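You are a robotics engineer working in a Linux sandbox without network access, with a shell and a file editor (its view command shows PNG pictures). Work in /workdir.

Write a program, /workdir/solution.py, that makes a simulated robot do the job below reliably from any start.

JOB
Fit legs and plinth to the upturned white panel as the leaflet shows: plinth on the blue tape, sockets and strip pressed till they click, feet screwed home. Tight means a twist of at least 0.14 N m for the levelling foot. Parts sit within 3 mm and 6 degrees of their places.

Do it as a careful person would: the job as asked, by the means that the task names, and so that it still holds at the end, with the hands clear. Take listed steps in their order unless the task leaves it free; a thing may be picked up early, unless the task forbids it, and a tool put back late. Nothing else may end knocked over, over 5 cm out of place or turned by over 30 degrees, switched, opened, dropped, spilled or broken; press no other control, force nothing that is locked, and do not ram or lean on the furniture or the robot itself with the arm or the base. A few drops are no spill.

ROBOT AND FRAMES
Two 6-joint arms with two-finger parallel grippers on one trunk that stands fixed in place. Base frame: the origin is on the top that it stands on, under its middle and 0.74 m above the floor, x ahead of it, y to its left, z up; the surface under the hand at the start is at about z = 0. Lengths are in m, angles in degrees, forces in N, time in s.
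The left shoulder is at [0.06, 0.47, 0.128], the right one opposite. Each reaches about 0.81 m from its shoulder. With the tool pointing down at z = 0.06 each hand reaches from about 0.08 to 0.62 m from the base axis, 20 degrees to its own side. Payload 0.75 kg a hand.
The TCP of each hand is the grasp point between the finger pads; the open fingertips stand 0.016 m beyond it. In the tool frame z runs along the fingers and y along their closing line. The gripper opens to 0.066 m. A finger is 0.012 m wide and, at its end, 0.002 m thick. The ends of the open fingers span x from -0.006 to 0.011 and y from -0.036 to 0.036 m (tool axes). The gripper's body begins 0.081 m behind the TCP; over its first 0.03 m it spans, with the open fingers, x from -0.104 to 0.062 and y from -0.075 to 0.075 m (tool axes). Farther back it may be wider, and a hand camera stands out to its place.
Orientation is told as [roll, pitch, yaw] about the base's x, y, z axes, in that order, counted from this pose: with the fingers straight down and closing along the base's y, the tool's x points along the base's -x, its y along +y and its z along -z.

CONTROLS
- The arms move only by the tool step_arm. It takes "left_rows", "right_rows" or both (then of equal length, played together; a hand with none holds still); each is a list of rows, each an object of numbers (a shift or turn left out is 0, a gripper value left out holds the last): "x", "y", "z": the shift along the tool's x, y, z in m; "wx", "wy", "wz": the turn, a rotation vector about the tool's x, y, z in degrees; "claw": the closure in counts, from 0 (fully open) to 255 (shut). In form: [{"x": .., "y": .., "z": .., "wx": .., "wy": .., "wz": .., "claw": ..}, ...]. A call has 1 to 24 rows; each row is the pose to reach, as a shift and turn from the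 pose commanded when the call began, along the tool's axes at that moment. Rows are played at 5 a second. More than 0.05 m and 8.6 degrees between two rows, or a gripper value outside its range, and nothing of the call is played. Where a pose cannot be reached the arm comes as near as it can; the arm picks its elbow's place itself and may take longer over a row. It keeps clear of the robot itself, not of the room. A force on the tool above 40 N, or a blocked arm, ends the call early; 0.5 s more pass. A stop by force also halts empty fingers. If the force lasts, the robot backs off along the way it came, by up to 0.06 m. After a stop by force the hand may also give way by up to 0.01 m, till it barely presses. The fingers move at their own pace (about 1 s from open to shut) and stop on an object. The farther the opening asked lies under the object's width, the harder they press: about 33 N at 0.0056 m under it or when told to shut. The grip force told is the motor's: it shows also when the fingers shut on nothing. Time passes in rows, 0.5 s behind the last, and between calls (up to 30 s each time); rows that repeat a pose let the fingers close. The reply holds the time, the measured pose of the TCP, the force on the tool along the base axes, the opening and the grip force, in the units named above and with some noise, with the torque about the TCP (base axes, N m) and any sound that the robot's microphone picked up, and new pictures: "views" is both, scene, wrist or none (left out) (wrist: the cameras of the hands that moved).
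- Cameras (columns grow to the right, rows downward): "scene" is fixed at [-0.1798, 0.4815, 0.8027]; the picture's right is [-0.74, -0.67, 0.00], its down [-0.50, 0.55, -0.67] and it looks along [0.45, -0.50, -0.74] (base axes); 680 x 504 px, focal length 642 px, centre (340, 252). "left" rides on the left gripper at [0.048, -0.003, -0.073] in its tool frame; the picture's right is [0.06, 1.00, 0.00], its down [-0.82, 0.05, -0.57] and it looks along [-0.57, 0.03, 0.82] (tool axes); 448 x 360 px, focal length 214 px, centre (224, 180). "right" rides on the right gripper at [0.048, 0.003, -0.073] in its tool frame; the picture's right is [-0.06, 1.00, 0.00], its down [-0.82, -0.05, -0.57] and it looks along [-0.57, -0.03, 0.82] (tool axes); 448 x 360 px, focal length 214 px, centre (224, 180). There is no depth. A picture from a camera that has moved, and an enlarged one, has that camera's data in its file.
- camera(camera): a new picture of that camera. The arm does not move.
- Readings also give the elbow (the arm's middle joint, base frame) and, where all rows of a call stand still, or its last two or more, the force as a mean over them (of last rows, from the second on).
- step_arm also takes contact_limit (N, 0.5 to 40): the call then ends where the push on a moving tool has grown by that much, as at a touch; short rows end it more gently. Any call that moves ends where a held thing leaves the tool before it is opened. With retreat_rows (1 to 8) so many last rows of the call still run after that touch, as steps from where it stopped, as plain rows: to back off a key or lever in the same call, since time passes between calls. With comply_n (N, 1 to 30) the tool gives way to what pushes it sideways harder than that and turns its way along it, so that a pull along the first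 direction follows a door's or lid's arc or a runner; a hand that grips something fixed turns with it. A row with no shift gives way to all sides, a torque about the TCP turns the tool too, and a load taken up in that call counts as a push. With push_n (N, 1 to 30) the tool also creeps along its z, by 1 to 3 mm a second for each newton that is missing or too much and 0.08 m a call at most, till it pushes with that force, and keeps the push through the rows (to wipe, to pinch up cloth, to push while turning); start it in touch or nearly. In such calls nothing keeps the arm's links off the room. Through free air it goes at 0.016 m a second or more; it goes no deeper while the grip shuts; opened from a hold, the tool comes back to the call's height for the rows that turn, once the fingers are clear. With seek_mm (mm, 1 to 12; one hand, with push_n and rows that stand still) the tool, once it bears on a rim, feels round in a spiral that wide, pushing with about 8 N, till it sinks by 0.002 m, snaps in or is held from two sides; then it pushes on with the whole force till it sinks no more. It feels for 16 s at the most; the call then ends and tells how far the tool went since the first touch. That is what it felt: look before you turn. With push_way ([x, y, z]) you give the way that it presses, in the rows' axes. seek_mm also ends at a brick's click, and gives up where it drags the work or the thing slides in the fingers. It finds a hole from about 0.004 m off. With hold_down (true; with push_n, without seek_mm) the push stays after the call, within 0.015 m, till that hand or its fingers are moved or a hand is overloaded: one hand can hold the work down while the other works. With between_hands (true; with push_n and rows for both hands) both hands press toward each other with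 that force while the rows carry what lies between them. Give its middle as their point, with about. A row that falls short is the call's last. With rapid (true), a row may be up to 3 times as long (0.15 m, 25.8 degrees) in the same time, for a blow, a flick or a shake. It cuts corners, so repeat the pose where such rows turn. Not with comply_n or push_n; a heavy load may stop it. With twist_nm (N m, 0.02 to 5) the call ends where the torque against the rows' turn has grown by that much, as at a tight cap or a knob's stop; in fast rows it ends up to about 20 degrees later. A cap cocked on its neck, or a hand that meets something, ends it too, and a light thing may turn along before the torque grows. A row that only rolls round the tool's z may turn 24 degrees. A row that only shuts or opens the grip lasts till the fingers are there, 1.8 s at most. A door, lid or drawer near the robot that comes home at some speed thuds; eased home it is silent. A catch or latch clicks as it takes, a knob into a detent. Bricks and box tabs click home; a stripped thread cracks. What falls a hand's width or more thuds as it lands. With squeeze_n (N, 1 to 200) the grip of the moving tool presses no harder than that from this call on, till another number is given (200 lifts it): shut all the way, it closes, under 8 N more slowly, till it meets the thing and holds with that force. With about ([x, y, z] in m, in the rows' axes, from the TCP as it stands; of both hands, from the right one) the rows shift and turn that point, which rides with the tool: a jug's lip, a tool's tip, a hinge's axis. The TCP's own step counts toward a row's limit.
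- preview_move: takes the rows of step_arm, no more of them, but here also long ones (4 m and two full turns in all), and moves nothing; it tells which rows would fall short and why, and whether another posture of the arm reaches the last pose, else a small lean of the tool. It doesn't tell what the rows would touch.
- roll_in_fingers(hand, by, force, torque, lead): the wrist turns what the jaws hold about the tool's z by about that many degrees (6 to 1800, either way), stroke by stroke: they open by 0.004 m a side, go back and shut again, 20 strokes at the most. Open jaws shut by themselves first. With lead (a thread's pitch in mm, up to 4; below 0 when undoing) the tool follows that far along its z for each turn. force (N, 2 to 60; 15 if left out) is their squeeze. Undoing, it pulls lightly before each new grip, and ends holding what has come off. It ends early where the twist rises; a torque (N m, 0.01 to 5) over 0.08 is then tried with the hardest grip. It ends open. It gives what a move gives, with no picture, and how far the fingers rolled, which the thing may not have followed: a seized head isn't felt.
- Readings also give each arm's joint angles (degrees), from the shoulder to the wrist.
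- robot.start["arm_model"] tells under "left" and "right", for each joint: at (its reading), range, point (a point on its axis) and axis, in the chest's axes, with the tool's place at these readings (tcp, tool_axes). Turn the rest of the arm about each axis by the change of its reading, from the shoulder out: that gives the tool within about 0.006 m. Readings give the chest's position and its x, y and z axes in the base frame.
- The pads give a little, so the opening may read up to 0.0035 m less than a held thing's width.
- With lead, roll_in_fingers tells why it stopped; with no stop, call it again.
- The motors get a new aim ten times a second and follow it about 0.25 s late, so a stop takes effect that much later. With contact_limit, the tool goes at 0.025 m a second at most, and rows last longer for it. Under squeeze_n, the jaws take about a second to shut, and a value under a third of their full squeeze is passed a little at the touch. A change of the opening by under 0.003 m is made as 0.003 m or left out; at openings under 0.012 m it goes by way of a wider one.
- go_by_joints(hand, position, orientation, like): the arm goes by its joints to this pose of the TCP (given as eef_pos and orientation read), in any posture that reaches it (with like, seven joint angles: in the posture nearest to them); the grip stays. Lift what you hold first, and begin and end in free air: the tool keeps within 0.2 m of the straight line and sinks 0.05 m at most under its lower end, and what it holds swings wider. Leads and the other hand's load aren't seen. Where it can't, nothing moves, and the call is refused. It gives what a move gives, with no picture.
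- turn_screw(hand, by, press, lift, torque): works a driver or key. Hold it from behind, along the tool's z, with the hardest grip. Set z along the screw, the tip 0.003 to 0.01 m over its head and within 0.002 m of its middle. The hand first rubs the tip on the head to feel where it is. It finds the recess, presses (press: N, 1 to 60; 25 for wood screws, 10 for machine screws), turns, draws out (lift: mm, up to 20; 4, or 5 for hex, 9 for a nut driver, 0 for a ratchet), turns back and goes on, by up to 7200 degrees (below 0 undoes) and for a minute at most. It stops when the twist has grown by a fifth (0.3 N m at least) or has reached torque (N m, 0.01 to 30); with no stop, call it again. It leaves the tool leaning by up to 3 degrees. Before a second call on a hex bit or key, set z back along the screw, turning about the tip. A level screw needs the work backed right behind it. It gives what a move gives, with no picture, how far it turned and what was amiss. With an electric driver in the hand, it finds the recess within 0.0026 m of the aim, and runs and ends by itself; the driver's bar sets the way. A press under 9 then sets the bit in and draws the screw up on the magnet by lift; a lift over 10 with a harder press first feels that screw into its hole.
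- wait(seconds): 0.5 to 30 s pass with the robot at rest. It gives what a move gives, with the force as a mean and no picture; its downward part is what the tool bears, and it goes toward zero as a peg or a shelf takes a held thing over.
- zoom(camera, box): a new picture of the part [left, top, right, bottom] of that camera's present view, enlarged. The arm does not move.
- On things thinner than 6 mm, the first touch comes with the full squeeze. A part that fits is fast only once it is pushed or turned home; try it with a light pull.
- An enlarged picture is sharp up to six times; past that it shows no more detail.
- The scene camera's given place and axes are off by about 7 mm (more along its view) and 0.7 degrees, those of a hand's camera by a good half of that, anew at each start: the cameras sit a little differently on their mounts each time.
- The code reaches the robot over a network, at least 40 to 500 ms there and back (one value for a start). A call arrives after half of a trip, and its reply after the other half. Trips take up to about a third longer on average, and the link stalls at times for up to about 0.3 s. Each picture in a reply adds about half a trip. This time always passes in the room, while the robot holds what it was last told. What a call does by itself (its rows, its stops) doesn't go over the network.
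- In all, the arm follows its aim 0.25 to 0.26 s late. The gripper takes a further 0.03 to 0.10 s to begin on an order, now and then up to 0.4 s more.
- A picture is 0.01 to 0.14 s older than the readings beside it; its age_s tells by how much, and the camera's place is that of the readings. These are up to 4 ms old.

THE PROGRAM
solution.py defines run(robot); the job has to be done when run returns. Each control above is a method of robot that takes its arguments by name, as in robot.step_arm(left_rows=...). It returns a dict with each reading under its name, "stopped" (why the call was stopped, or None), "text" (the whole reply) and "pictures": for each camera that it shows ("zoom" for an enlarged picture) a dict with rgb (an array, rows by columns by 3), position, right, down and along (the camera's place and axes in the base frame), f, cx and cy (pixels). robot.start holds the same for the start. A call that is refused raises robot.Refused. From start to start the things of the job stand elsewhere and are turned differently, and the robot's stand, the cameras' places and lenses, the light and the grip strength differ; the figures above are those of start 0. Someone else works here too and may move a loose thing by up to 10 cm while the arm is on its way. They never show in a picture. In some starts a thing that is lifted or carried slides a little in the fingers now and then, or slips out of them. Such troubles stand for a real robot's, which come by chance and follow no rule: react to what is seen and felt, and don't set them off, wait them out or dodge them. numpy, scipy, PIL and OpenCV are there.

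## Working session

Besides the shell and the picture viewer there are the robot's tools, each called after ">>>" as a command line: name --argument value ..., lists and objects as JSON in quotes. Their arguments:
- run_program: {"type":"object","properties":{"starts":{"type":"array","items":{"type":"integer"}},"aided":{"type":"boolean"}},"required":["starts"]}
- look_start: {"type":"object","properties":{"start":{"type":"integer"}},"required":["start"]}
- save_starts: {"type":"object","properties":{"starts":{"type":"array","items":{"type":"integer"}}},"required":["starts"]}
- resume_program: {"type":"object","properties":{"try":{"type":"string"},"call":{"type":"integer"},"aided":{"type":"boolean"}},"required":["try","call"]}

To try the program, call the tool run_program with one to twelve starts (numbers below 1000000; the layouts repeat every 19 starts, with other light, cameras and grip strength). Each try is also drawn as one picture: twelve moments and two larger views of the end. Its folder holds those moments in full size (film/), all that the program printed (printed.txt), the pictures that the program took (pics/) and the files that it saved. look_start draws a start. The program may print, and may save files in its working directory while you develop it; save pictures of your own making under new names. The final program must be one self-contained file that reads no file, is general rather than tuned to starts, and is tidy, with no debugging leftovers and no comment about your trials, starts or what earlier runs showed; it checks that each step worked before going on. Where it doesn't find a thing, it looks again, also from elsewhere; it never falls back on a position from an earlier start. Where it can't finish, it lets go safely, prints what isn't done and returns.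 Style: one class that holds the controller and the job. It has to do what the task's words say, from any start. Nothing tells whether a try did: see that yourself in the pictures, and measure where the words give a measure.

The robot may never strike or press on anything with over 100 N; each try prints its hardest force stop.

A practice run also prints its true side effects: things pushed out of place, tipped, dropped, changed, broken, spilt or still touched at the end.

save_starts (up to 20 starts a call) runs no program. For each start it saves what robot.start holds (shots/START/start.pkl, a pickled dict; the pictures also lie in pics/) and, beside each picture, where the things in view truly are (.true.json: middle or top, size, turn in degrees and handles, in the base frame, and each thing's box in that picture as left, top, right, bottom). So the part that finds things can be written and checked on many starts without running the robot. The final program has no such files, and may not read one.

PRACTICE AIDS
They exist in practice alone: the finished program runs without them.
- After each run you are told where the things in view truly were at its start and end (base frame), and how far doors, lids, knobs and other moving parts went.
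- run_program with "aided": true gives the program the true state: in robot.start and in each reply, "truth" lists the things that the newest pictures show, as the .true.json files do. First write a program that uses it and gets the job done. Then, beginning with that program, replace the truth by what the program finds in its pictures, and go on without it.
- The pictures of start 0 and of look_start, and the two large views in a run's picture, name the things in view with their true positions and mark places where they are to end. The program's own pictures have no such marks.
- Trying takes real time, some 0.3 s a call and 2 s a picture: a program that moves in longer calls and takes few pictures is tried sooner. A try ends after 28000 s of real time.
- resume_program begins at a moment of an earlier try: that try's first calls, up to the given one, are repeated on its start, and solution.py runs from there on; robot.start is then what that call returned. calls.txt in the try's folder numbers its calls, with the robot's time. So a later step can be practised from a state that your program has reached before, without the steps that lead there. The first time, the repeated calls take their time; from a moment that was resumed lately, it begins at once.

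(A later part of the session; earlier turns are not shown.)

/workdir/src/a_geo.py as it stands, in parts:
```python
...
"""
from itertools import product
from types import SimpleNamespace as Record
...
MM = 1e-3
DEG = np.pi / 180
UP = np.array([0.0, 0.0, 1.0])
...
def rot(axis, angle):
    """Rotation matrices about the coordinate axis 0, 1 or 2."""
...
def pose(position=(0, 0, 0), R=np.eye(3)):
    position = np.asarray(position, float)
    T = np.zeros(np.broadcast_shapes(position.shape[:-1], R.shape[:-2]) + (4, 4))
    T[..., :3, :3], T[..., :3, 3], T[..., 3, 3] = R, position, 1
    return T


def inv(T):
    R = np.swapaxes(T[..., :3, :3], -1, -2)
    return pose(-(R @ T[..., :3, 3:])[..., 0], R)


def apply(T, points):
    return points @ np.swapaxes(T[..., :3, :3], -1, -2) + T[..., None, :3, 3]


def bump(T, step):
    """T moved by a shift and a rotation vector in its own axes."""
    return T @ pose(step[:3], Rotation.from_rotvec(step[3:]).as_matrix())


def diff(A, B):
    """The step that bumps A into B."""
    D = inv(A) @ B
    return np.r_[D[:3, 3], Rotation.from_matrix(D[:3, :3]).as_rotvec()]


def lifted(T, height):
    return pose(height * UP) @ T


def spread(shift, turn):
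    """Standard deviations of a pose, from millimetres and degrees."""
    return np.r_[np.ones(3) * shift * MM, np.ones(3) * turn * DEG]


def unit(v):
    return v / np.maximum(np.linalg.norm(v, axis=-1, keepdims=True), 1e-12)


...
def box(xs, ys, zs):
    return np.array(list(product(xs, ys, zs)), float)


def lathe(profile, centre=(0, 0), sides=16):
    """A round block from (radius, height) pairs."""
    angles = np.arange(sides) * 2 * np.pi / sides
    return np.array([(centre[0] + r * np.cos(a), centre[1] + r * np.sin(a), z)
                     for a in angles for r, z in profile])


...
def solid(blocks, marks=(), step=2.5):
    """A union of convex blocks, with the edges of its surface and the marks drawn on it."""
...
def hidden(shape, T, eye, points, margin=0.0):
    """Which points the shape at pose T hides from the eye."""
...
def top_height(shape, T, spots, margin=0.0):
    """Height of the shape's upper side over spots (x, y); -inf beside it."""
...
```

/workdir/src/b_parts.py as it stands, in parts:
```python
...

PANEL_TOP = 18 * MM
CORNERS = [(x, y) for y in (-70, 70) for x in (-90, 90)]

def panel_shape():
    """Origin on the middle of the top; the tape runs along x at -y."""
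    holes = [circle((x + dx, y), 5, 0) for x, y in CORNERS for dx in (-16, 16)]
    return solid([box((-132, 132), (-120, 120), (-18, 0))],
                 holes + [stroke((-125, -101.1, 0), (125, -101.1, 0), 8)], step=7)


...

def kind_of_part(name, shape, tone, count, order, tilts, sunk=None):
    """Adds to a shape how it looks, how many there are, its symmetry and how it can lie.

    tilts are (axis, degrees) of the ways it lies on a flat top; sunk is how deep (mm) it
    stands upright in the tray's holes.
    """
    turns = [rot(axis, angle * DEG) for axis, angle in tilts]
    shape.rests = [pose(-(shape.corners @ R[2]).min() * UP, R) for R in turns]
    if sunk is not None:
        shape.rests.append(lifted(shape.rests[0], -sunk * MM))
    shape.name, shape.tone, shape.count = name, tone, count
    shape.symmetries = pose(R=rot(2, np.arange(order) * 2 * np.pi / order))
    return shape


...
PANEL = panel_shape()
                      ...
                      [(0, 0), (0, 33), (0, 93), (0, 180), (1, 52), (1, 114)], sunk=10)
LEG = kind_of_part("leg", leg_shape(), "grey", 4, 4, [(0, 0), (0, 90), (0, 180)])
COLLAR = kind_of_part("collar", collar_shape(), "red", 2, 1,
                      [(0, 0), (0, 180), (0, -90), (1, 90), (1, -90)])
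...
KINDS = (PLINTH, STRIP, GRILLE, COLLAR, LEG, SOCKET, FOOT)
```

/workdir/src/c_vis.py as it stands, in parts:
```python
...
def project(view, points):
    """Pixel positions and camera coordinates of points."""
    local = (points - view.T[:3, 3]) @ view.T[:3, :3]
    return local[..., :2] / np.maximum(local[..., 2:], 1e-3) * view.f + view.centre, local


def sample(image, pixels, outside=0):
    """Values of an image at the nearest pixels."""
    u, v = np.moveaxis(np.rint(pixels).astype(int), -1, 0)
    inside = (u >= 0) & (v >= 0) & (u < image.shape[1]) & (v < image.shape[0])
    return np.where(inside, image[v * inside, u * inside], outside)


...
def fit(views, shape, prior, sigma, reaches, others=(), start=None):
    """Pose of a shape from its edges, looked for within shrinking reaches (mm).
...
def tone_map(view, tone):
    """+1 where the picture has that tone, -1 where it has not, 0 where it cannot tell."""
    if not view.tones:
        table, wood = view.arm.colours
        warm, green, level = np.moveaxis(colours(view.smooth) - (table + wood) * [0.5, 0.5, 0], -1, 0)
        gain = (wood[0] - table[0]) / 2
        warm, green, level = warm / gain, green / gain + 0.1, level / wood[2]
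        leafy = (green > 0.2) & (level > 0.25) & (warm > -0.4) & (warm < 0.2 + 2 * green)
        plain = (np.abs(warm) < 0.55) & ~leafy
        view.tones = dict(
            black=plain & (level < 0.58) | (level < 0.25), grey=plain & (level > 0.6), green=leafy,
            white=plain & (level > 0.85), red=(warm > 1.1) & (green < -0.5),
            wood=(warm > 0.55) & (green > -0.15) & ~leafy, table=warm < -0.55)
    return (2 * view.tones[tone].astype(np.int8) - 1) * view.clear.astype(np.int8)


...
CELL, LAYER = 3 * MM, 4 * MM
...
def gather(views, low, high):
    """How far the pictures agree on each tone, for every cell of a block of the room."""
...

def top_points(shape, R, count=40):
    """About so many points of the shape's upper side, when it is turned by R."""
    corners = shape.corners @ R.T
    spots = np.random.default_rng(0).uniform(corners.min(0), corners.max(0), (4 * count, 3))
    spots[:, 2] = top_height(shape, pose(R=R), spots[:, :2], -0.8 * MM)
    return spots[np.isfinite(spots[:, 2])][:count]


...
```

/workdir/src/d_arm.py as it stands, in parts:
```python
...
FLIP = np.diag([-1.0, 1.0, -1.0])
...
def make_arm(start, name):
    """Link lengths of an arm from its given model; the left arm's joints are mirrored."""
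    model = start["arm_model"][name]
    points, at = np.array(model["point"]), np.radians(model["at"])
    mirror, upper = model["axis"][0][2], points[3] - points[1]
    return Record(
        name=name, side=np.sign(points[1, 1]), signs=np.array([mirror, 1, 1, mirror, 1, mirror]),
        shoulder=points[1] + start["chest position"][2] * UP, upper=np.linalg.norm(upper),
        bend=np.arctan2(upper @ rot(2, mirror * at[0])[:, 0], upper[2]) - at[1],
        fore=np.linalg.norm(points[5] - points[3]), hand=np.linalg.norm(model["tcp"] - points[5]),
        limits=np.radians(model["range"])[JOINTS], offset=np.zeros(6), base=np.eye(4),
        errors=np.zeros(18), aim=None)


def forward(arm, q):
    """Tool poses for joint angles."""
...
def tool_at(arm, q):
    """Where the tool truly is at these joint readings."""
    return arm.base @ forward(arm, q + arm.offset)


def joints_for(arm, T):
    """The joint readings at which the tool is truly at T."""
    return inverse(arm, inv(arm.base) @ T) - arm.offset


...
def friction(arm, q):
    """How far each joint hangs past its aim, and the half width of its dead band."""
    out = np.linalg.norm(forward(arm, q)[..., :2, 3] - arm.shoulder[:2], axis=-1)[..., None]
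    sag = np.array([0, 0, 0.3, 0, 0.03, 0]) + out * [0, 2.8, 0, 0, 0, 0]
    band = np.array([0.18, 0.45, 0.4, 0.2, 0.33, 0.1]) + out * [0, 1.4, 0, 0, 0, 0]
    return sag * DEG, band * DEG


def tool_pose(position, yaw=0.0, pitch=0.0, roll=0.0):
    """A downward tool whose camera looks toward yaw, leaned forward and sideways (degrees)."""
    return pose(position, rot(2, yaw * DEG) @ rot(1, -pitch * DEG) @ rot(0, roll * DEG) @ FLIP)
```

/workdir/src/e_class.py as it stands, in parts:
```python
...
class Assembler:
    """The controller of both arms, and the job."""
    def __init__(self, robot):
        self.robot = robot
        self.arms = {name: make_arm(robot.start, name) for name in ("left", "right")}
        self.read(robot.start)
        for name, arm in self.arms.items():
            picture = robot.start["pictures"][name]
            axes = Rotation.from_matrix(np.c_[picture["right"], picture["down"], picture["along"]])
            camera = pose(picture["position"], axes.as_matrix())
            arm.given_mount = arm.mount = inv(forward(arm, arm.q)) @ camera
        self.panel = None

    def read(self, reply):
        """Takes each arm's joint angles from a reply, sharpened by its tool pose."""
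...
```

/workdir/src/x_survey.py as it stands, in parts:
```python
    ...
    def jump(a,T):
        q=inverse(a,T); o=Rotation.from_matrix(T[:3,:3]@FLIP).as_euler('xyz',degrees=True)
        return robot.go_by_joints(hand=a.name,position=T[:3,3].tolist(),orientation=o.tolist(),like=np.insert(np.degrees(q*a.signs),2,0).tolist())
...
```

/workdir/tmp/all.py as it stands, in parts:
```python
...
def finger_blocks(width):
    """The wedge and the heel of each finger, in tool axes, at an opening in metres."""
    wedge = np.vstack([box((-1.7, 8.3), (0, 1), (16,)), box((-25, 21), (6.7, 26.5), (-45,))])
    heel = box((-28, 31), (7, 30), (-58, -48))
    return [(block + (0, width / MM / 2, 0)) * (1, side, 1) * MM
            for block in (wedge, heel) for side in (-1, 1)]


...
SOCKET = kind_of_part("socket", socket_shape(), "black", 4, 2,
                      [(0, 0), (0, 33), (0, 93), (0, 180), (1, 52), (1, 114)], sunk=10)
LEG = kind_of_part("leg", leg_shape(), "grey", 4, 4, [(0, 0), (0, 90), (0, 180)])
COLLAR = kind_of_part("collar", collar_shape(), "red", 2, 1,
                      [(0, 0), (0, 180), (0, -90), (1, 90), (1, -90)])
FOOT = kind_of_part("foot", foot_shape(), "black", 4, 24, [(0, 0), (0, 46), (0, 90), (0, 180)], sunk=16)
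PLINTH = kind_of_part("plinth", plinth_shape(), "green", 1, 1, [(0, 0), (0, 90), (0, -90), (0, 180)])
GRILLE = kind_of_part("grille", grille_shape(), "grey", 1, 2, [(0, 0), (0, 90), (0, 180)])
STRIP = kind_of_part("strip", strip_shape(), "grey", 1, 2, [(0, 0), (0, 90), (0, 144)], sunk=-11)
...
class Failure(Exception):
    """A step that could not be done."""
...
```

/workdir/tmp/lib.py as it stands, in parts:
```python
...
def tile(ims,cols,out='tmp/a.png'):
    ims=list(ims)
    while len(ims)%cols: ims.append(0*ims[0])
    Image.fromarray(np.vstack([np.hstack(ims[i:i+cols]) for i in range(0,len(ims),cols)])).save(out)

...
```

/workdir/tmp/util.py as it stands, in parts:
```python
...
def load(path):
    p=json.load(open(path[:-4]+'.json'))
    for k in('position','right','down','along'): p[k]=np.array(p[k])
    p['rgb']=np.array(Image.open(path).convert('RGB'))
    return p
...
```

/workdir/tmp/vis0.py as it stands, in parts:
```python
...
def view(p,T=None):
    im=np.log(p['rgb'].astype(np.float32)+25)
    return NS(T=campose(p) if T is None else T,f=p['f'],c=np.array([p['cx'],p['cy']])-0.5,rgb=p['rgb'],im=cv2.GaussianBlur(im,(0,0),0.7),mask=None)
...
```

View /workdir/tmp/a.png

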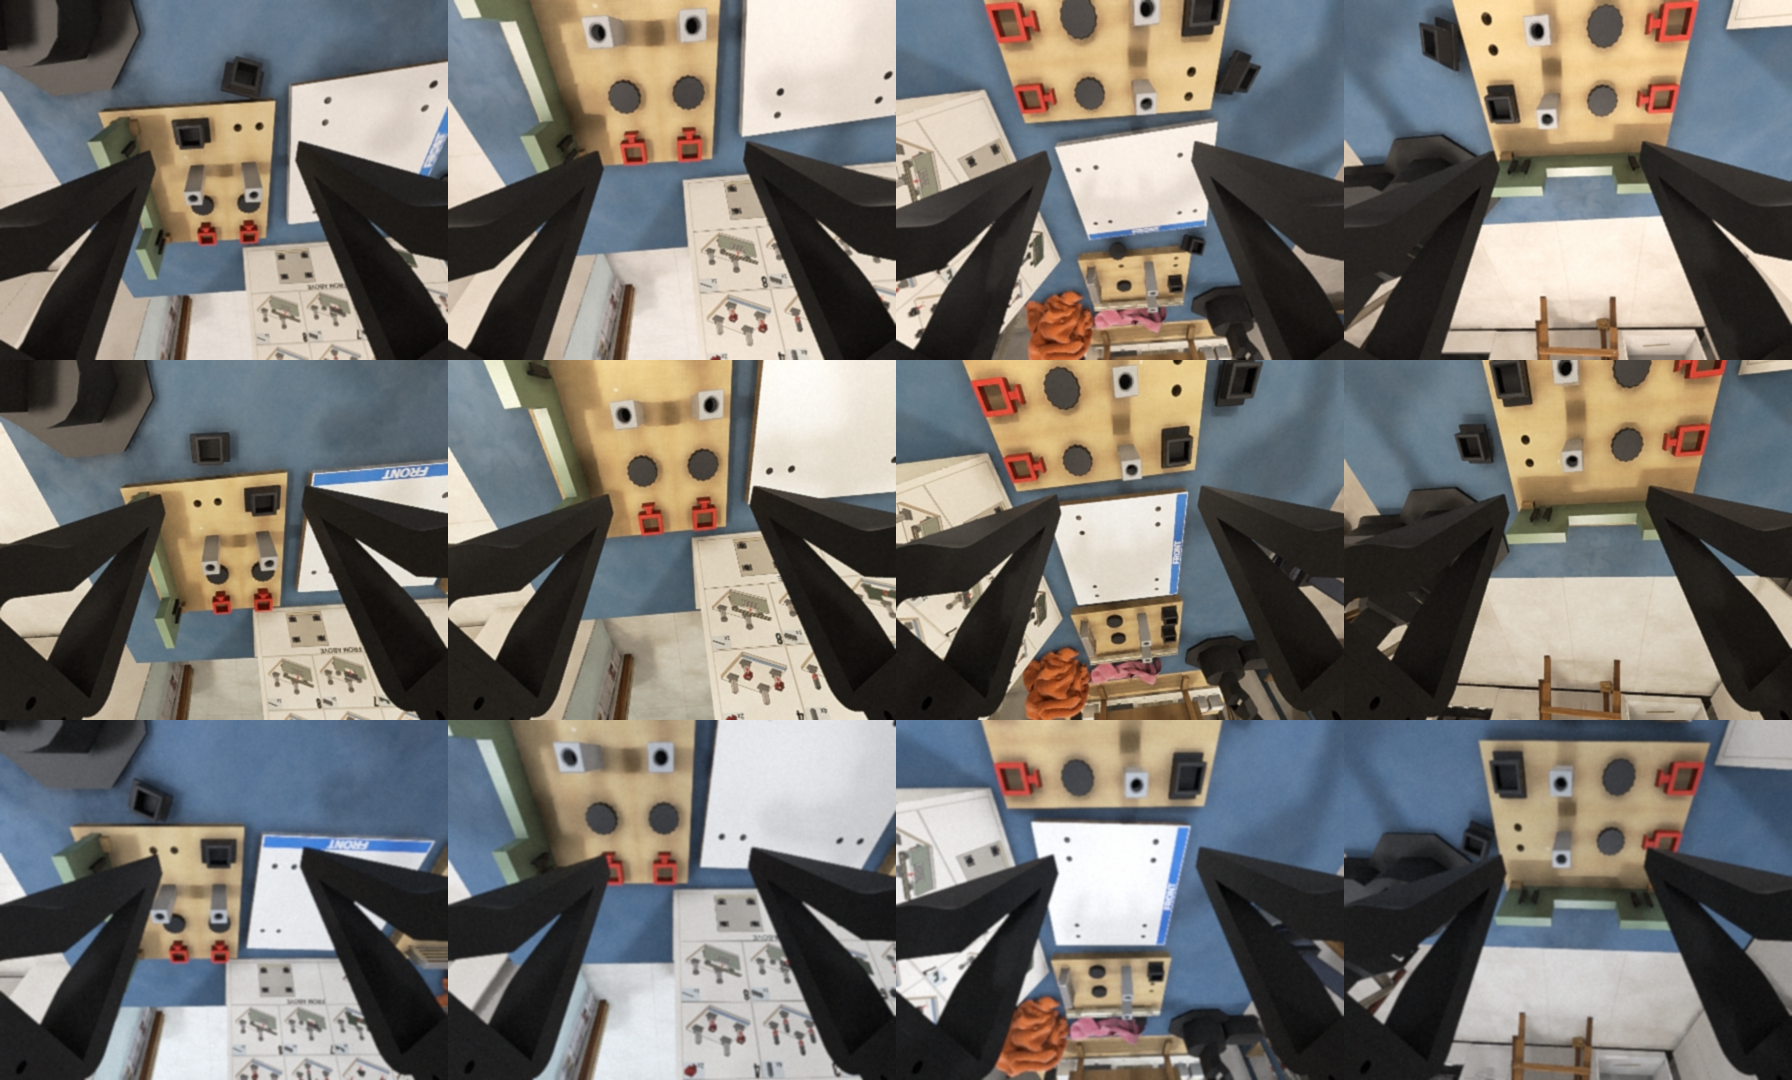

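```bash
cd /workdir && export OMP_NUM_THREADS=1 OPENBLAS_NUM_THREADS=1 && python3 - <<'E'
s=open('src/c_vis.py').read()
i=s.index('def top_points')
s=s[:i]+'''def patches(grid, mask, least):
    """Convex outlines of the patches of a mask that cover at least that area, largest first."""
    mask = cv2.morphologyEx(mask.astype(np.uint8), cv2.MORPH_OPEN, np.ones((3, 3)))
    count, labels = cv2.connectedComponents(mask)
    found = sorted((grid.cells[labels == k] for k in range(1, count)), key=len, reverse=True)
    return [cells[ConvexHull(cells).vertices] for cells in found if len(cells) * CELL ** 2 > least]


def find_furniture(grid, panel):
    """The trays, and the leaflet that leans back behind the panel, as blocks of the room."""
    blocks = []
    for outline in patches(grid, grid.votes["wood"][5] > -0.2 * (grid.seen > 0.3), 0.02):
        corners = cv2.boxPoints(cv2.minAreaRect(np.float32(outline / MM)))
        blocks.append(np.array([(x, y, z) for x, y in corners for z in (0, TRAY_TOP / MM)]))
    beside = np.isinf(top_height(PANEL, panel, grid.cells, 15 * MM))
    for outline in patches(grid, (grid.votes["white"][1] > 0.1) & beside, 0.02)[:1]:
        sides = np.roll(outline, -1, axis=0) - outline
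        along = unit(sides[sides[:, 1].argmin()])
        axes = np.array([(-along[1], along[0], 0), (-along[0], -along[1], 0), UP])
        depth, width = (outline @ axes[:2, :2].T / MM).T
        blocks.append(np.array([(depth.min() + back, y, z) for y in (width.min(), width.max())
                                for back, z in ((0, 0), (135, 290), (200, 290), (200, 0))]) @ axes)
    return [Record(kind=solid([block], step=999), T=np.eye(4)) for block in blocks]


def top_points(shape, R, count=40):
    """About so many points of the shape's upper side, when it is turned by R."""
    corners = shape.corners @ R.T
    spots = np.random.default_rng(0).uniform(corners.min(0), corners.max(0), (4 * count, 3))
    spots[:, 2] = top_height(shape, pose(R=R), spots[:, :2], -0.8 * MM)
    return spots[np.isfinite(spots[:, 2])][:count]


def tone_points(kind, T):
    """Points of a part's upper side by the tone that they have: its own, or black in a bore."""
    points = top_points(kind, T[:3, :3]) + T[:3, 3]
    if kind.bore is None or T[2, 2] < 0.7:
        return [(kind.tone, points)]
    bore = apply(T, kind.bore[None])
    return [(kind.tone, points[np.linalg.norm(points - bore, axis=1) > 9 * MM]), ("black", bore)]


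def turns_alike(kind, rest):
    """How many turns about the vertical leave a resting part looking the same."""
    return sum(np.allclose(rest[2, :3] @ S[:3, :3], rest[2, :3], atol=0.02) for S in kind.symmetries)


def propose(grid, kind, free):
    """Likely resting poses of a kind of part over the free cells, the best first."""
    pad, (nx, ny) = int(kind.radius / CELL) + 2, grid.cells.shape[:2]
    maps = {tone: np.pad(grid.votes[tone], ((0, 0), (pad, pad), (pad, pad)))
            for tone in (kind.tone, "black", "edge")}
    proposals = []
    for rest in kind.rests:
        edges = kind.edges[kind.edges[:, 10] == 0]
        probes = apply(rest, edges[:, :3] + (edges[:, 9:10] + 0.5 * MM) * edges[:, 6:9])
        edges = apply(rest, edges[~hidden(kind, rest, 0.25 * UP, probes), :3])
        toned = tone_points(kind, rest)
        cues = [(tone, points[:25], 0.5 / len(toned)) for tone, points in toned]
        cues.append(("edge", edges[::len(edges) // 45 + 1], 1.0))
        yaws = np.arange(0, 2 * np.pi / turns_alike(kind, rest), min(12 * DEG, 5 * MM / kind.radius))
        poses = [pose(height * UP, rot(2, yaw)) for height in (0, 0.02) for yaw in yaws]
        scores = np.zeros((len(poses), nx, ny), np.float32)
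        for score, T in zip(scores, poses):
            for tone, points, share in cues:
                total, votes = np.zeros_like(score), maps[tone]
                for i, j, k in np.rint(apply(T, points) / [CELL, CELL, LAYER]).astype(int):
                    total += votes[min(max(k, 0), len(votes) - 1), pad + i:pad + i + nx, pad + j:pad + j + ny]
                score += share * total / len(points)
        best = scores.max(0) * free
        for i, j in np.argwhere((best == cv2.dilate(best, np.ones((9, 9)))) & (best > 0)):
            proposals.append((best[i, j], pose(np.r_[grid.cells[i, j], 0])
                              @ poses[scores[:, i, j].argmax()] @ rest))
    return [T for _, T in sorted(proposals, key=lambda proposal: -proposal[0])]


def coverage(views, kind, T):
    """How well the part's upper side has its tones in the pictures, from -1 to 1."""
    shares = []
    for tone, points in tone_points(kind, T):
        votes = np.concatenate([sample(tone_map(view, tone), project(view, points)[0]) for view in views])
        shares.append(votes.sum() / (np.abs(votes).sum() + 0.1 * len(points)))
    return min(shares)


def resting_spread(kind, T, shift):
    """Covariance of the pose of a part that lies on a flat top, uncertain by shift (mm) on it."""
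    turn = min(10 * DEG, 1.5 * shift * MM / kind.radius)
    axes = np.kron(np.eye(2), T[:3, :3])
    return axes.T @ np.diag(np.r_[shift * MM, shift * MM, 2.5 * MM, turn / 4, turn / 4, turn] ** 2) @ axes


def centre_of(kind, T):
    return apply(T, kind.middle[None])[..., 0, :]


def examine(views, kind, T, others=(), reaches=(4, 3, 2, 1.2)):
    """Fits a guessed resting pose to the nearest pictures that show it, and rates it."""
    centre = centre_of(kind, T)
    views = [view for view in views if sample(view.clear, project(view, apply(T, kind.corners))[0]).mean() > 0.4]
    views = sorted(views, key=lambda view: np.linalg.norm(view.T[:3, 3] - centre))[:5]
    if not views:
        return Record(kind=kind, T=T, merit=0.0)
    found = fit(views, kind, T, resting_spread(kind, T, reaches[0]), reaches, others)
    merit = found.support * min(1, found.seen / 40) + 0.3 * min(0, coverage(views, kind, found.T) - 0.5)
    return Record(kind=kind, T=found.T, merit=merit + 0.04 * (found.T[2, 2] > 0.95))


def overlap(first, second):
    """Whether two parts would fill the same room."""
    for a, b in ((first, second), (second, first)):
        points = apply(inv(b.T) @ a.T, a.kind.edges[::3, :3] * 0.8 + a.kind.middle * 0.2)
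        low, high = b.kind.corners.min(0), b.kind.corners.max(0)
        if ((points > low) & (points < high)).all(1).mean() > 0.08:
            return True
    return False
'''
s=s.replace("wood=(warm > 0.55) & (green > -0.15) & ~leafy","wood=(warm > 0.55) & (warm < 1.9) & (green > -0.15) & ~leafy")
s=s.replace("leafy = (green > 0.2) & (level > 0.25) & (warm > -0.4) & (warm < 0.2 + 2 * green)","leafy = (green > 0.14) & (level > 0.25) & (warm > -0.4) & (warm < 2 * green)")
open('src/c_vis.py','w').write(s)
s=open('src/b_parts.py').read()
s=s.replace("PANEL_TOP = 18 * MM","PANEL_TOP, TRAY_TOP = 18 * MM, 22 * MM")
s=s.replace("order, tilts, sunk=None):","order, tilts, sunk=None, bore=None):")
s=s.replace("""    shape.rests = [pose(-(shape.corners @ R[2]).min() * UP, R) for R in turns]
""","""    shape.rests = [pose(-np.r_[R[:2] @ shape.middle, (shape.corners @ R[2]).min()], R) for R in turns]
""")
s=s.replace("shape.name, shape.tone, shape.count = name, tone, count","shape.name, shape.tone, shape.count, shape.bore = name, tone, count, bore")
s=s.replace("[(0, 0), (0, 90), (0, 180)])\nCOLLAR","[(0, 0), (0, 90), (0, 180)], bore=75 * MM * UP)\nCOLLAR")
open('src/b_parts.py','w').write(s)
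E
cat > src/f_2search.py <<'E'

    # ------------------------------------------------------------ finding the parts

    def search(self, views, low, high):
        """Adds the missing parts that the pictures show between two corners of the table."""
        grid = gather(views, low, high)
        if not self.furniture:
            self.furniture = find_furniture(grid, self.panel) + self.robot_body()
        free = grid.seen > 0.05
        for thing in self.furniture:
            free &= top_height(thing.kind, thing.T, grid.cells) < 2 * TRAY_TOP
        for kind in KINDS:
            missing = kind.count - sum(part.kind is kind for part in self.parts)
            if missing == 0:
                continue
            guesses = (Record(kind=kind, T=T) for T in propose(grid, kind, free))
            guesses = (guess for guess in guesses if not any(overlap(guess, part) for part in self.parts))
            others = [(part.kind, part.T) for part in self.parts]
            found = [examine(views, kind, guess.T, others) for guess in islice(guesses, 8 + 5 * missing)]
            for part in sorted(found, key=lambda part: -part.merit):
                if missing and part.merit > 0.4 and not any(overlap(part, other) for other in self.parts):
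                    self.parts.append(part)
                    missing -= 1
            self.found=found #DEV

    def robot_body(self):
        """The trunk's pole and the arms' bases."""
        blocks = [lathe([(62, 0), (62, 600)], (20, 0), 8)]
        blocks += [lathe([(105, 0), (105, 20), (70, 170)], arm.shoulder[:2] / MM, 8)
                   for arm in self.arms.values()]
        return [Record(kind=solid([block], step=999), T=np.eye(4)) for block in blocks]
E
sed -i 's/from itertools import product/from itertools import islice, product/' src/a_geo.py
sed -i 's/        self.panel = None/        self.panel, self.furniture, self.parts = None, [], []/' src/e_class.py
cat > tmp/t.py <<'E'
exec(open('tmp/lib.py').read())
ims=[]
for k in map(int,sys.argv[1:]):
    A=Assembler.__new__(Assembler); A.arms,A.panel,views,truth=pickle.load(open(f'tmp/cal{k}.pkl','rb')); A.furniture,A.parts=[],[]
    for v in views: v.tones=None
    t=time.time(); A.search(views,(0.04,-0.56),(0.62,0.52)); out=[]
    for p in A.parts:
        c=centre_of(p.kind,p.T)
        near=min([(np.linalg.norm(c-x['centre']),x['tilt']) for x in truth if p.kind.name in x['name'].split()[-1]]+[(9,0)])
        out.append('%s %.2f t%d%s'%(p.kind.name[:3],p.merit,np.degrees(np.arccos(p.T[2,2])),'*%d'%near[1] if near[0]<0.012 else ' ??%s'%c))
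    print(k,len(A.parts),len(A.furniture),'%.0fs'%(time.time()-t),' | '.join(out))
    cells=np.stack(np.meshgrid(np.arange(-.05,.7,.003),np.arange(-.6,.6,.003),indexing='ij'),-1)
    H=np.max([top_height(p.kind,p.T,cells) for p in A.parts+A.furniture+[Record(kind=PANEL,T=A.panel)]],0)
    ims.append(cv2.applyColorMap((np.sqrt(np.clip(H,0,.2)/.2)*255).astype(np.uint8)[::-1,::-1],cv2.COLORMAP_JET))
tile(ims,2,'tmp/a%s.png'%sys.argv[1])
E
(python3 tmp/t.py 1 2 4 11 > tmp/o1.txt 2>&1 & sleep 1; python3 tmp/t.py 13 14 17 18 > tmp/o2.txt 2>&1; wait); cat tmp/o1.txt tmp/o2.txt; python3 -c "
from PIL import Image;import numpy as np
Image.fromarray(np.hstack([np.array(Image.open(f'tmp/a{k}.png')) for k in (1,13)])).save('tmp/a.png')"
```

```text
1 16 6 12s str 0.69 t0*0 | gri 0.82 t0*0 | col 0.87 t0*0 | col 0.83 t0*0 | leg 0.72 t0*0 | leg 0.69 t0*0 | leg 0.69 t0*0 | leg 0.69 t0*0 | soc 0.74 t0*0 | soc 0.68 t0*0 | soc 0.65 t31*33 | soc 0.59 t32*33 | foo 0.87 t3*0 | foo 0.83 t3*0 | foo 0.77 t2*0 | foo 0.60 t46*47
2 16 6 13s pli 0.79 t0*0 | str 0.42 t0 ??[0.53 0.01 0.  ] | gri 0.75 t0*0 | col 0.81 t0*0 | col 0.77 t0*0 | leg 0.64 t0*0 | leg 0.64 t0*0 | leg 0.63 t0*0 | leg 0.61 t0*0 | soc 0.72 t0*0 | soc 0.68 t0*0 | soc 0.67 t0*0 | foo 0.86 t3 ??[ 0.38 -0.26  0.02] | foo 0.78 t1*0 | foo 0.77 t2*0 | foo 0.62 t4*0
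4 17 6 13s pli 0.78 t0*0 | str 0.66 t142 ??[0.52 0.05 0.  ] | gri 0.81 t0*0 | col 0.83 t0*0 | col 0.80 t0*0 | leg 0.72 t0*0 | leg 0.68 t179*0 | leg 0.62 t0*0 | leg 0.60 t0*0 | soc 0.74 t0*0 | soc 0.73 t0*0 | soc 0.70 t0*0 | soc 0.68 t93*93 | foo 0.79 t2*0 | foo 0.76 t4*0 | foo 0.76 t2*0 | foo 0.66 t0*0
11 17 6 12s pli 0.78 t0*0 | str 0.56 t143 ??[0.51 0.07 0.01] | gri 0.80 t0*0 | col 0.82 t0*0 | col 0.80 t0*0 | leg 0.70 t0*0 | leg 0.70 t0*0 | leg 0.69 t0*0 | leg 0.58 t90 ??[0.31 0.35 0.03] | soc 0.78 t0*0 | soc 0.73 t0*0 | soc 0.71 t0*0 | soc 0.71 t0*0 | foo 0.86 t4*0 | foo 0.82 t4*0 | foo 0.77 t3 ??[ 0.39 -0.31  0.02] | foo 0.70 t4*0
13 17 6 13s pli 0.76 t0*0 | str 0.61 t0*0 | gri 0.80 t0*0 | col 0.79 t0*0 | col 0.79 t0*0 | leg 0.65 t0*0 | leg 0.64 t0*0 | leg 0.62 t0*0 | leg 0.58 t1*0 | soc 0.70 t0*0 | soc 0.70 t0*0 | soc 0.69 t0*0 | soc 0.63 t31*33 | foo 0.86 t4*0 | foo 0.80 t2*0 | foo 0.76 t4*0 | foo 0.64 t1*0
14 17 6 13s pli 0.65 t1 ??[ 0.37 -0.42  0.05] | str 0.56 t142 ??[ 0.51 -0.07  0.  ] | gri 0.64 t178*0 | col 0.86 t0*0 | col 0.81 t0*0 | leg 0.71 t0*0 | leg 0.68 t0*0 | leg 0.66 t0*0 | leg 0.63 t0*0 | soc 0.75 t0*0 | soc 0.75 t0*0 | soc 0.74 t0*0 | soc 0.69 t0*0 | foo 0.85 t3*0 | foo 0.82 t4*0 | foo 0.78 t2 ??[ 0.38 -0.31  0.02] | foo 0.62 t1*0
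17 17 6 12s pli 0.80 t0*0 | str 0.63 t0 ??[0.36 0.3  0.04] | gri 0.75 t0*0 | col 0.80 t1*0 | col 0.78 t0*0 | leg 0.65 t0*0 | leg 0.65 t0*0 | leg 0.64 t0*0 | leg 0.62 t0*0 | soc 0.71 t0*0 | soc 0.70 t0*0 | soc 0.70 t0*0 | soc 0.48 t177*17 | foo 0.85 t3*0 | foo 0.78 t4*0 | foo 0.69 t1*0 | foo 0.67 t4*0
18 17 6 13s pli 0.75 t0*0 | str 0.75 t0 ??[0.35 0.35 0.04] | gri 0.84 t0*0 | col 0.85 t0*0 | col 0.80 t0*0 | leg 0.69 t0*0 | leg 0.65 t0*0 | leg 0.62 t0*0 | leg 0.61 t0*0 | soc 0.75 t0*0 | soc 0.74 t0*0 | soc 0.67 t92*93 | soc 0.62 t32*33 | foo 0.84 t4*0 | foo 0.77 t2*0 | foo 0.77 t3 ??[ 0.39 -0.31  0.02] | foo 0.62 t2*0
```

View /workdir/tmp/a.png

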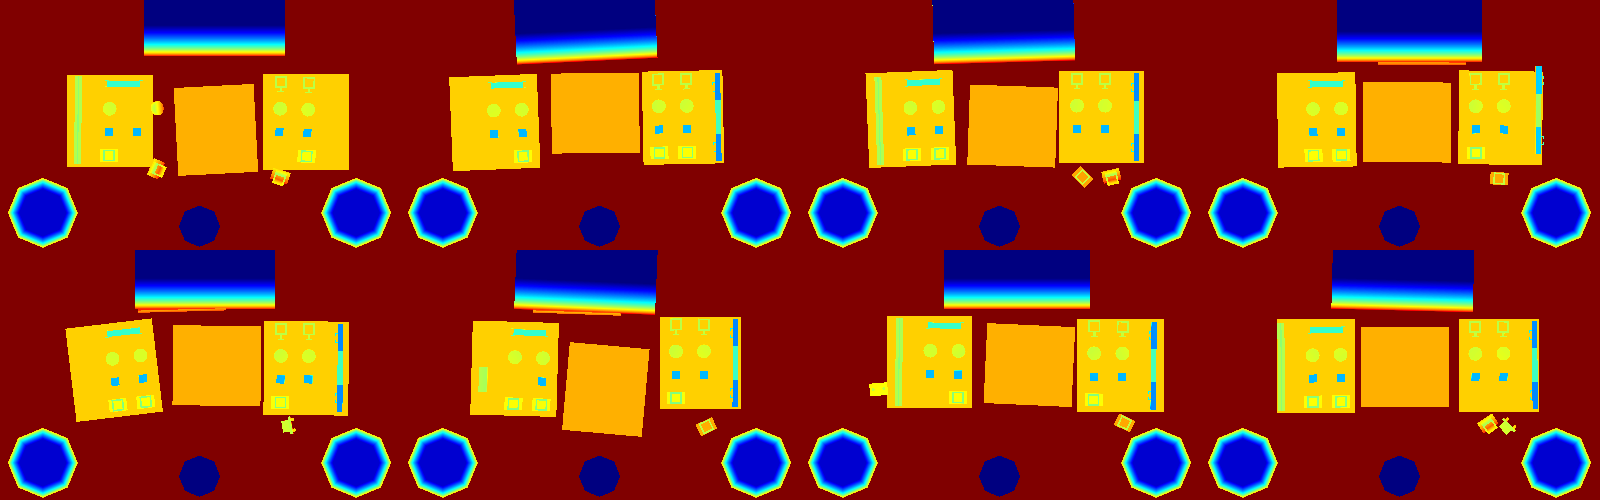

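```bash
cd /workdir && cat > src/d_hand.py <<'E'


# ---------------------------------------------------------------- grasps and clearance

FULL_OPENING = 66 * MM
PLAY = 12 * MM
PINCH = np.array([3.3, 0, 9]) * MM
MAP_LOW, MAP_CELL, MAP_SHAPE = np.array([-0.3, -0.9]), 2 * MM, (600, 900)
MARGINS = (1.2, 6, 12, 22)


def skin(block, step):
    """Points on a convex block's surface, about step apart."""
    hull, points = ConvexHull(block), []
    for corners in hull.points[hull.simplices]:
        n = int(np.ptp(corners, axis=0).max() / step) + 1
        points += [np.array([i, j, n - i - j]) @ corners / n for i in range(n + 1) for j in range(n + 1 - i)]
    points = np.array(points)
    return np.vstack([block, points[np.unique(np.rint(points / step), axis=0, return_index=True)[1]]])


def hand_points():
    """The shut hand's surface in tool axes, and which way each point goes as it opens."""
    tip = np.vstack([box((-1.7, 8.3), (0, 1.5), (16,)), box((-9.5, 12.5), (2, 10), (-4,))])
    fingers = np.vstack([skin(tip * MM, 5 * MM)] + [skin(block, 14 * MM) for block in finger_blocks(0)[1::2]])
    body = [box((-22, 22), (-40, 40), (-78, -56)), box((-24, 24), (-78, 78), (-95, -72)),
            box((40, 66), (-22, 22), (-110, -75)), box((-113, -24), (-30, 30), (-135, -105))]
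    body = np.vstack([skin(block * MM, 18 * MM) for block in body])
    return (np.vstack([fingers, fingers * [1, -1, 1], body]),
            np.repeat([0.5, -0.5, 0], [len(fingers), len(fingers), len(body)])[:, None] * [0, 1, 0])


HAND, HAND_SLIDE = hand_points()


def add_grasps(kind, holds):
    """Tool poses in the part's frame, all round each hold: (pinch point, closing axis, width, cost)."""
    grasps = []
    for point, axis, width, cost in holds:
        for side, angle in product((1, -1), np.arange(0, 360, 7.5)):
            closing = side * unit(np.array(axis, float))
            across = np.array([1.0, 0, 0]) if axis[2] else np.cross(closing, -UP)
            R = np.c_[across, closing, np.cross(across, closing)] @ rot(1, angle * DEG)
            T = pose(np.array(point) * MM, R) @ pose(-PINCH)
            points = apply(T, HAND + HAND_SLIDE * (width + 8) * MM)
            if all((points @ P[:, :3].T + P[:, 3]).max(1).min() > 1.5 * MM for P in kind.planes):
                grasps.append((T, width * MM, cost))
    kind.grasps, kind.widths, kind.grasp_costs = (np.array(column) for column in zip(*grasps))
    kind.skin = np.vstack([skin(kind.corners, 12 * MM)])


X, Y = (1, 0, 0), (0, 1, 0)
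add_grasps(SOCKET, [((0, 0, 18), X, 35, 0), ((0, 0, 18), Y, 35, 0.5)])
add_grasps(LEG, [((0, 0, z), axis, 24, cost) for axis in (X, Y) for z, cost in ((60, 0), (38, 1.5), (15, 1))])
add_grasps(COLLAR, [((0, 0, 11), X, 36, 0)])
add_grasps(FOOT, [((0, 0, 10), rot(2, yaw * DEG)[0], 41, 0) for yaw in range(0, 180, 30)])
add_grasps(PLINTH, [((0, 0, 26), Y, 16, 0)] + [((x, 0, 72), Y, 16, 6) for x in (-62, 62)])
add_grasps(GRILLE, [((0, 0, 36), Y, 17.6, 0), ((0, 0, 9), Y, 17.6, 2)])
add_grasps(STRIP, [((0, 0, 9), Y, 21, 0)])


def height_maps(things):
    """The room's height over each cell, grown by each of the margins."""
    heights = np.zeros(MAP_SHAPE, np.float32)
    for thing in things:
        corners = (apply(thing.T, thing.kind.corners)[:, :2] - MAP_LOW) / MAP_CELL
        low, high = np.clip([corners.min(0), corners.max(0) + 2], 0, MAP_SHAPE).astype(int)
        patch = np.s_[low[0]:high[0], low[1]:high[1]]
        spots = np.moveaxis(np.mgrid[patch], 0, -1) * MAP_CELL + MAP_LOW
        heights[patch] = np.maximum(heights[patch], top_height(thing.kind, thing.T, spots))
    sizes = [2 * int(np.ceil(margin * MM / MAP_CELL)) + 1 for margin in MARGINS]
    return np.array([cv2.dilate(heights, cv2.getStructuringElement(cv2.MORPH_ELLIPSE, (size, size)))
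                     + margin * MM for size, margin in zip(sizes, MARGINS)])


def headroom(heights, points):
    """How far points lie above a height map."""
    i, j = np.moveaxis(np.rint((points[..., :2] - MAP_LOW) / MAP_CELL).astype(int), -1, 0)
    return points[..., 2] - heights[i.clip(0, MAP_SHAPE[0] - 1), j.clip(0, MAP_SHAPE[1] - 1)]


def strain(arm, q):
    """A cost for postures near a limit or near full stretch; inf beyond them."""
    room = np.minimum(q - arm.limits[:, 0], arm.limits[:, 1] - q).min(-1) / DEG
    bent = (q[..., 2] - arm.bend) / DEG
    cost = (0.3 * (q[..., 5] / np.pi) ** 2 + 0.3 * (q[..., 3] / (45 * DEG)) ** 2
            + np.maximum(0, 1 - room / 15) + 2 * np.maximum(0, 1 - bent / 35) ** 2)
    return np.where((room > 4) & (bent > 12), cost, np.inf)


def grasp_costs(arm, kind, poses, lift, maps):
    """How awkward each grasp is on a part at each pose, from which it has to rise by lift."""
    tools = poses[:, None] @ kind.grasps
    lean = np.arccos(np.clip(-tools[..., 2, 2], -1, 1)) / DEG
    costs = np.full(lean.shape, np.inf)
    i, j = np.nonzero(lean < 56)
    tools = tools[i, j]
    cost = (lean[i, j] / 22) ** 2 + (tools[:, 2, 1] / 0.3) ** 2 + np.max(
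        [strain(arm, joints_for(arm, T)) for T in (tools, lifted(tools, lift), backed(tools, 40 * MM))], 0)
    for k in np.array_split(np.flatnonzero(np.isfinite(cost)), len(i) // 2000 + 1):
        points = apply(tools[k], HAND + HAND_SLIDE * (kind.widths[j[k]] + PLAY)[:, None, None])
        upper = points[:, HAND[:, 2] < -20 * MM]
        blocked = (headroom(maps[0], points).min(1) < 0) | (headroom(maps[1], upper).min(1) < 0)
        tight = (1.0 * (headroom(maps[2], upper).min(1) < 0) + 0.4 * (headroom(maps[3], upper).min(1) < 0)
                 + 0.7 * (headroom(maps[1], points).min(1) < -6 * MM))
        costs[i[k], j[k]] = np.where(blocked, np.inf, cost[k] + tight)
    return costs + kind.grasp_costs / 2
E
python3 - <<'E'
s=open('/workdir/src/a_geo.py').read()
s=s.replace('''def spread(''','''def backed(T, distance):
    """A tool pose drawn back along its fingers."""
    return T @ pose(-distance * UP)


def spread(''')
open('/workdir/src/a_geo.py','w').write(s)
E
cat > src/f_0move.py <<'E'

    def call(self, control, **arguments):
        """Uses a control, and returns why it was stopped, if it was."""
        self.reply = getattr(self.robot, control)(**arguments)
        self.read(self.reply)
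        return self.reply["stopped"]

    # ------------------------------------------------------------ moving

    def anchor(self, arm):
        """Tells the arm to stay where it is, so that the pose which rows count from is known."""
        arm.aim = arm.q - friction(arm, arm.q)[0]
        T = forward(arm, arm.aim)
        angles = Rotation.from_matrix(T[:3, :3] @ FLIP).as_euler("xyz", degrees=True)
        self.call("go_by_joints", hand=arm.name, position=T[:3, 3].tolist(), orientation=angles.tolist(),
                  like=np.insert(arm.aim * arm.signs / DEG, 2, 0).tolist())

    def play(self, arm, aims, opening=None, **options):
        """Plays joint aims as rows, split where they are too far apart."""
        steps, last = [], arm.aim
        for aim in aims:
            step = diff(forward(arm, last), forward(arm, aim))
            count = int(max(np.linalg.norm(step[:3]) / 0.046, np.linalg.norm(step[3:]) / (8.2 * DEG))) + 1
            steps += list(np.linspace(last, aim, count + 1)[1:])
            last = aim
        claw = {} if opening is None else {"claw": 255 * float(np.clip(1 - opening / FULL_OPENING, 0, 1))}
        while steps:
            start, batch = forward(arm, arm.aim), steps[:24]
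            batch = batch[:1 + sum(np.abs(aim - arm.aim).max() < 150 * DEG for aim in batch[1:])]
            rows = [diff(start, forward(arm, aim)) / [1, 1, 1, DEG, DEG, DEG] for aim in batch]
            rows = [dict(zip(("x", "y", "z", "wx", "wy", "wz"), row.tolist()), **claw) for row in rows]
            arm.aim, steps = batch[-1], steps[len(batch):]
            stop = self.call("step_arm", **{arm.name + "_rows": rows}, **options)
            if stop:
                self.anchor(arm)
                return stop
        return None

    def follow(self, arm, path, opening=None, trim=0.0, **options):
        """Moves through joint angles, leading each joint by its friction, and then lets it rest."""
        path = np.array(path)
        sag, band = friction(arm, path)
        lead = band * np.clip(np.diff(np.vstack([arm.q, path]), axis=0) / (0.04 * DEG), -1, 1)
        aims = path - sag + lead + trim
        return self.play(arm, [*aims, aims[-1], aims[-1] - lead[-1]], opening, **options)

    def tool(self, arm):
        return tool_at(arm, arm.q)

    def glide(self, arm, goal, opening=None, pace=12 * MM, **options):
        """Moves the tool in a straight line, slowing toward its end."""
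        start = self.tool(arm)
        step = diff(start, goal)
        count = int(max(np.linalg.norm(step[:3]) / pace, np.linalg.norm(step[3:]) / (6 * DEG)) * 1.5) + 1
        shares = 1 - np.linspace(1, 0, count + 1)[1:] ** 1.5
        path = joints_for(arm, np.array([bump(start, share * step) for share in shares]))
        if not np.isfinite(path).all() or np.abs(np.diff(np.vstack([arm.q, path]), axis=0)).max() > 1:
            raise Failure("a pose is out of the %s arm's reach" % arm.name)
        return self.follow(arm, path, opening, **options)

    def settle(self, arm, goal, tolerance, point=PINCH):
        """Nudges the tool until a point on it is within a tolerance (mm) of where it should be."""
        target, trim = joints_for(arm, goal), 0.0
        for _ in range(6):
            miss = apply(goal, point[None])[0] - apply(self.tool(arm), point[None])[0]
            if np.linalg.norm(miss * [1, 1, 0.4]) < tolerance * MM:
                break
            self.follow(arm, [target], trim=trim)
            trim = trim + 0.4 * (target - arm.q)

    def route(self, arm, goal, maps):
        """Joint angles along a clear way to a goal: up by the shoulder, across, and down again."""
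        points = HAND + HAND_SLIDE * FULL_OPENING
        close = HAND + HAND_SLIDE * arm.width
        if arm.load:
            close = np.vstack([close, apply(inv(arm.grasp), arm.load.kind.skin)])
            points = close

        def line(a, b):
            step = diff(forward(arm, a), forward(arm, b))
            count = max(np.linalg.norm(step[:3]) / 0.01, np.abs(b - a).max() / (2 * DEG))
            return np.linspace(a, b, int(count) + 2)

        def clear(a, b, level, surface):
            return headroom(maps[level], apply(tool_at(arm, line(a, b)), surface)).min() > 0

        def rises(q):
            raised = [q - np.eye(6)[1] * angle * DEG for angle in (0, 2, 4, 7, 10, 14, 19, 25)]
            return [up for up in raised if clear(up, up, 3, points)]

        def length(way):
            return sum(np.abs((b - a) * [2, 4, 2, 1, 1, 0.7]).max() for a, b in zip(way, way[1:]))

        rng = np.random.default_rng(0)
        vias = [joints_for(arm, tool_pose(rng.uniform((0.15, -0.4, 0.18), (0.4, 0.4, 0.33)),
                                          rng.uniform(-180, 180))) for _ in range(80)]
        vias = [q for q in vias if np.isfinite(strain(arm, q))]
        ends = list(product(rises(arm.q), rises(goal)))
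        ways = sorted(([arm.q, a, b, goal] for a, b in ends), key=length)
        ways += sorted(([arm.q, a, via, b, goal] for a, b in ends[::3] for via in vias), key=length)[:300]
        for way in ways:
            if all(clear(a, b, 3, points) for a, b in zip(way[1:-2], way[2:-1])):
                fine = np.vstack([line(a, b)[1:] for a, b in zip(way, way[1:]) if (a != b).any()])
                return np.vstack([fine[3:-4:4], fine[-4::2][:2], goal])
        raise Failure("the %s arm has no clear way" % arm.name)

    def travel(self, arm, goal, opening=None):
        """Takes a hand through free air to a tool pose."""
        target = joints_for(arm, goal)
        if not np.isfinite(target).all():
            raise Failure("a pose is out of the %s arm's reach" % arm.name)
        return self.follow(arm, self.route(arm, target, self.maps(arm.load)), opening)

    def maps(self, without=None):
        things = self.furniture + [part for part in self.parts if part is not without]
        return height_maps(things + [Record(kind=PANEL, T=self.panel)])
E
sed -i 's/errors=np.zeros(18), aim=None)/errors=np.zeros(18), aim=None, load=None, grasp=None)/' src/d_arm.py
export OMP_NUM_THREADS=1 OPENBLAS_NUM_THREADS=1; cat > tmp/t2.py <<'E'
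import time; t=time.time()
exec(open('tmp/lib.py').read()); print('load',time.time()-t,len(HAND),[(k.name,len(k.grasps),len(k.skin)) for k in KINDS])
k=int(sys.argv[1])
A=Assembler.__new__(Assembler); A.arms,A.panel,views,truth=pickle.load(open(f'tmp/cal{k}.pkl','rb')); A.furniture,A.parts=[],[]
A.search(views,(0.04,-0.56),(0.62,0.52))
for p in A.parts:
    t=time.time(); m=A.maps(p); t1=time.time()-t
    print(p.kind.name,p.T[:3,3],[(np.isfinite(c).sum(),round(c.min(),2)) for c in (grasp_costs(a,p.kind,p.T[None],0.03,m) for a in A.arms.values())],round(t1,2),round(time.time()-t-t1,2))
E
python3 tmp/t2.py 18
```

```text
load 0.8407130241394043 474 [('plinth', 92, 514), ('strip', 62, 170), ('grille', 188, 174), ('collar', 96, 111), ('leg', 576, 66), ('socket', 142, 194), ('foot', 576, 130)]
strip [0.35 0.35 0.03] [(np.int64(30), np.float64(0.01)), (np.int64(0), np.float64(inf))] 0.03 0.0
grille [0.46 0.22 0.02] [(np.int64(30), np.float64(0.04)), (np.int64(0), np.float64(inf))] 0.03 0.0
collar [ 0.47 -0.23  0.02] [(np.int64(0), np.float64(inf)), (np.int64(10), np.float64(0.2))] 0.02 0.0
collar [ 0.47 -0.31  0.02] [(np.int64(0), np.float64(inf)), (np.int64(18), np.float64(0.01))] 0.02 0.0
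leg [0.31 0.26 0.02] [(np.int64(151), np.float64(0.02)), (np.int64(0), np.float64(inf))] 0.02 0.01
leg [0.31 0.18 0.02] [(np.int64(150), np.float64(0.02)), (np.int64(17), np.float64(3.35))] 0.03 0.01
leg [ 0.32 -0.31  0.02] [(np.int64(0), np.float64(inf)), (np.int64(157), np.float64(0.01))] 0.02 0.01
leg [ 0.32 -0.23  0.02] [(np.int64(4), np.float64(7.03)), (np.int64(156), np.float64(0.02))] 0.02 0.01
socket [0.24 0.18 0.02] [(np.int64(25), np.float64(0.03)), (np.int64(4), np.float64(4.61))] 0.03 0.0
socket [0.24 0.26 0.02] [(np.int64(27), np.float64(0.02)), (np.int64(0), np.float64(inf))] 0.02 0.0
socket [ 0.18 -0.33  0.02] [(np.int64(0), np.float64(inf)), (np.int64(0), np.float64(inf))] 0.02 0.0
socket [ 0.18 -0.26  0.01] [(np.int64(0), np.float64(inf)), (np.int64(26), np.float64(0.43))] 0.02 0.0
foot [0.38 0.26 0.02] [(np.int64(0), np.float64(inf)), (np.int64(0), np.float64(inf))] 0.02 0.01
foot [ 0.39 -0.23  0.02] [(np.int64(0), np.float64(inf)), (np.int64(2), np.float64(0.42))] 0.03 0.01
foot [ 0.39 -0.31  0.02] [(np.int64(0), np.float64(inf)), (np.int64(0), np.float64(inf))] 0.02 0.01
foot [0.38 0.18 0.02] [(np.int64(0), np.float64(inf)), (np.int64(0), np.float64(inf))] 0.02 0.01
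```

```bash
cd /workdir && python3 - <<'E'
import re
def sub(f,a,b):
    s=open(f).read(); assert a in s,(f,a); open(f,'w').write(s.replace(a,b))
sub('src/f_0move.py','''    def anchor(self, arm):
        """Tells the arm to stay where it is, so that the pose which rows count from is known."""
        arm.aim = arm.q - friction(arm, arm.q)[0]
''','''    def jump(self, arm, q):
        """Goes to joint angles outright, after which the pose that rows count from is known."""
        arm.aim = q - friction(arm, q)[0]
''')
sub('src/f_0move.py','''            if stop:
                self.anchor(arm)
                return stop
''','''            if stop:
                self.jump(arm, arm.q)
            if arm.load and arm.width < arm.grip - 4 * MM:
                self.parts.remove(arm.load)
                part, arm.load = arm.load, None
                raise Failure("the %s slipped out of the fingers" % part.kind.name)
            if stop:
                return stop
''')
sub('src/a_geo.py','''def unit(v):''','''def moved_spread(T, sigma):
    """The covariance in a frame, from standard deviations in another that lies at T in it."""
    R = T[:3, :3]
    lever = np.block([[R, np.cross(T[:3, 3], R.T).T], [0 * R, R]]) * sigma
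    return lever @ lever.T


def unit(v):''')
sub('src/d_hand.py','[((0, 0, 10), rot(2, yaw * DEG)[0], 41, 0)','[((0, 0, 11), rot(2, yaw * DEG)[0], 41, 0)')
sub('src/d_hand.py','np.vstack([skin(kind.corners, 12 * MM)])','skin(kind.corners, 12 * MM)')
sub('src/f_2search.py','''            free &= top_height(thing.kind, thing.T, grid.cells) < 2 * TRAY_TOP
''','''            if thing.kind.corners[:, 2].max() > 2 * TRAY_TOP:
                free &= np.isinf(top_height(thing.kind, thing.T, grid.cells, 12 * MM))
''')
sub('src/c_vis.py','return Record(kind=kind, T=T, merit=0.0)','return Part(kind, T)')
sub('src/c_vis.py','return Record(kind=kind, T=found.T, merit=merit + 0.04 * (found.T[2, 2] > 0.95))','return Part(kind, found.T, merit + 0.08 * (found.T[2, 2] > 0.95))')
sub('src/b_parts.py','''def panel_shape():''','''def panel_shape():''')
E
cat > src/f_3job.py <<'E'
E
grep -n "Record(kind" src/*.py
```

```text
src/c_vis.py:203:    return [Record(kind=solid([block], step=999), T=np.eye(4)) for block in blocks]
src/f_0move.py:121:        return height_maps(things + [Record(kind=PANEL, T=self.panel)])
src/f_2search.py:17:            guesses = (Record(kind=kind, T=T) for T in propose(grid, kind, free))
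src/f_2search.py:32:        return [Record(kind=solid([block], step=999), T=np.eye(4)) for block in blocks]
```

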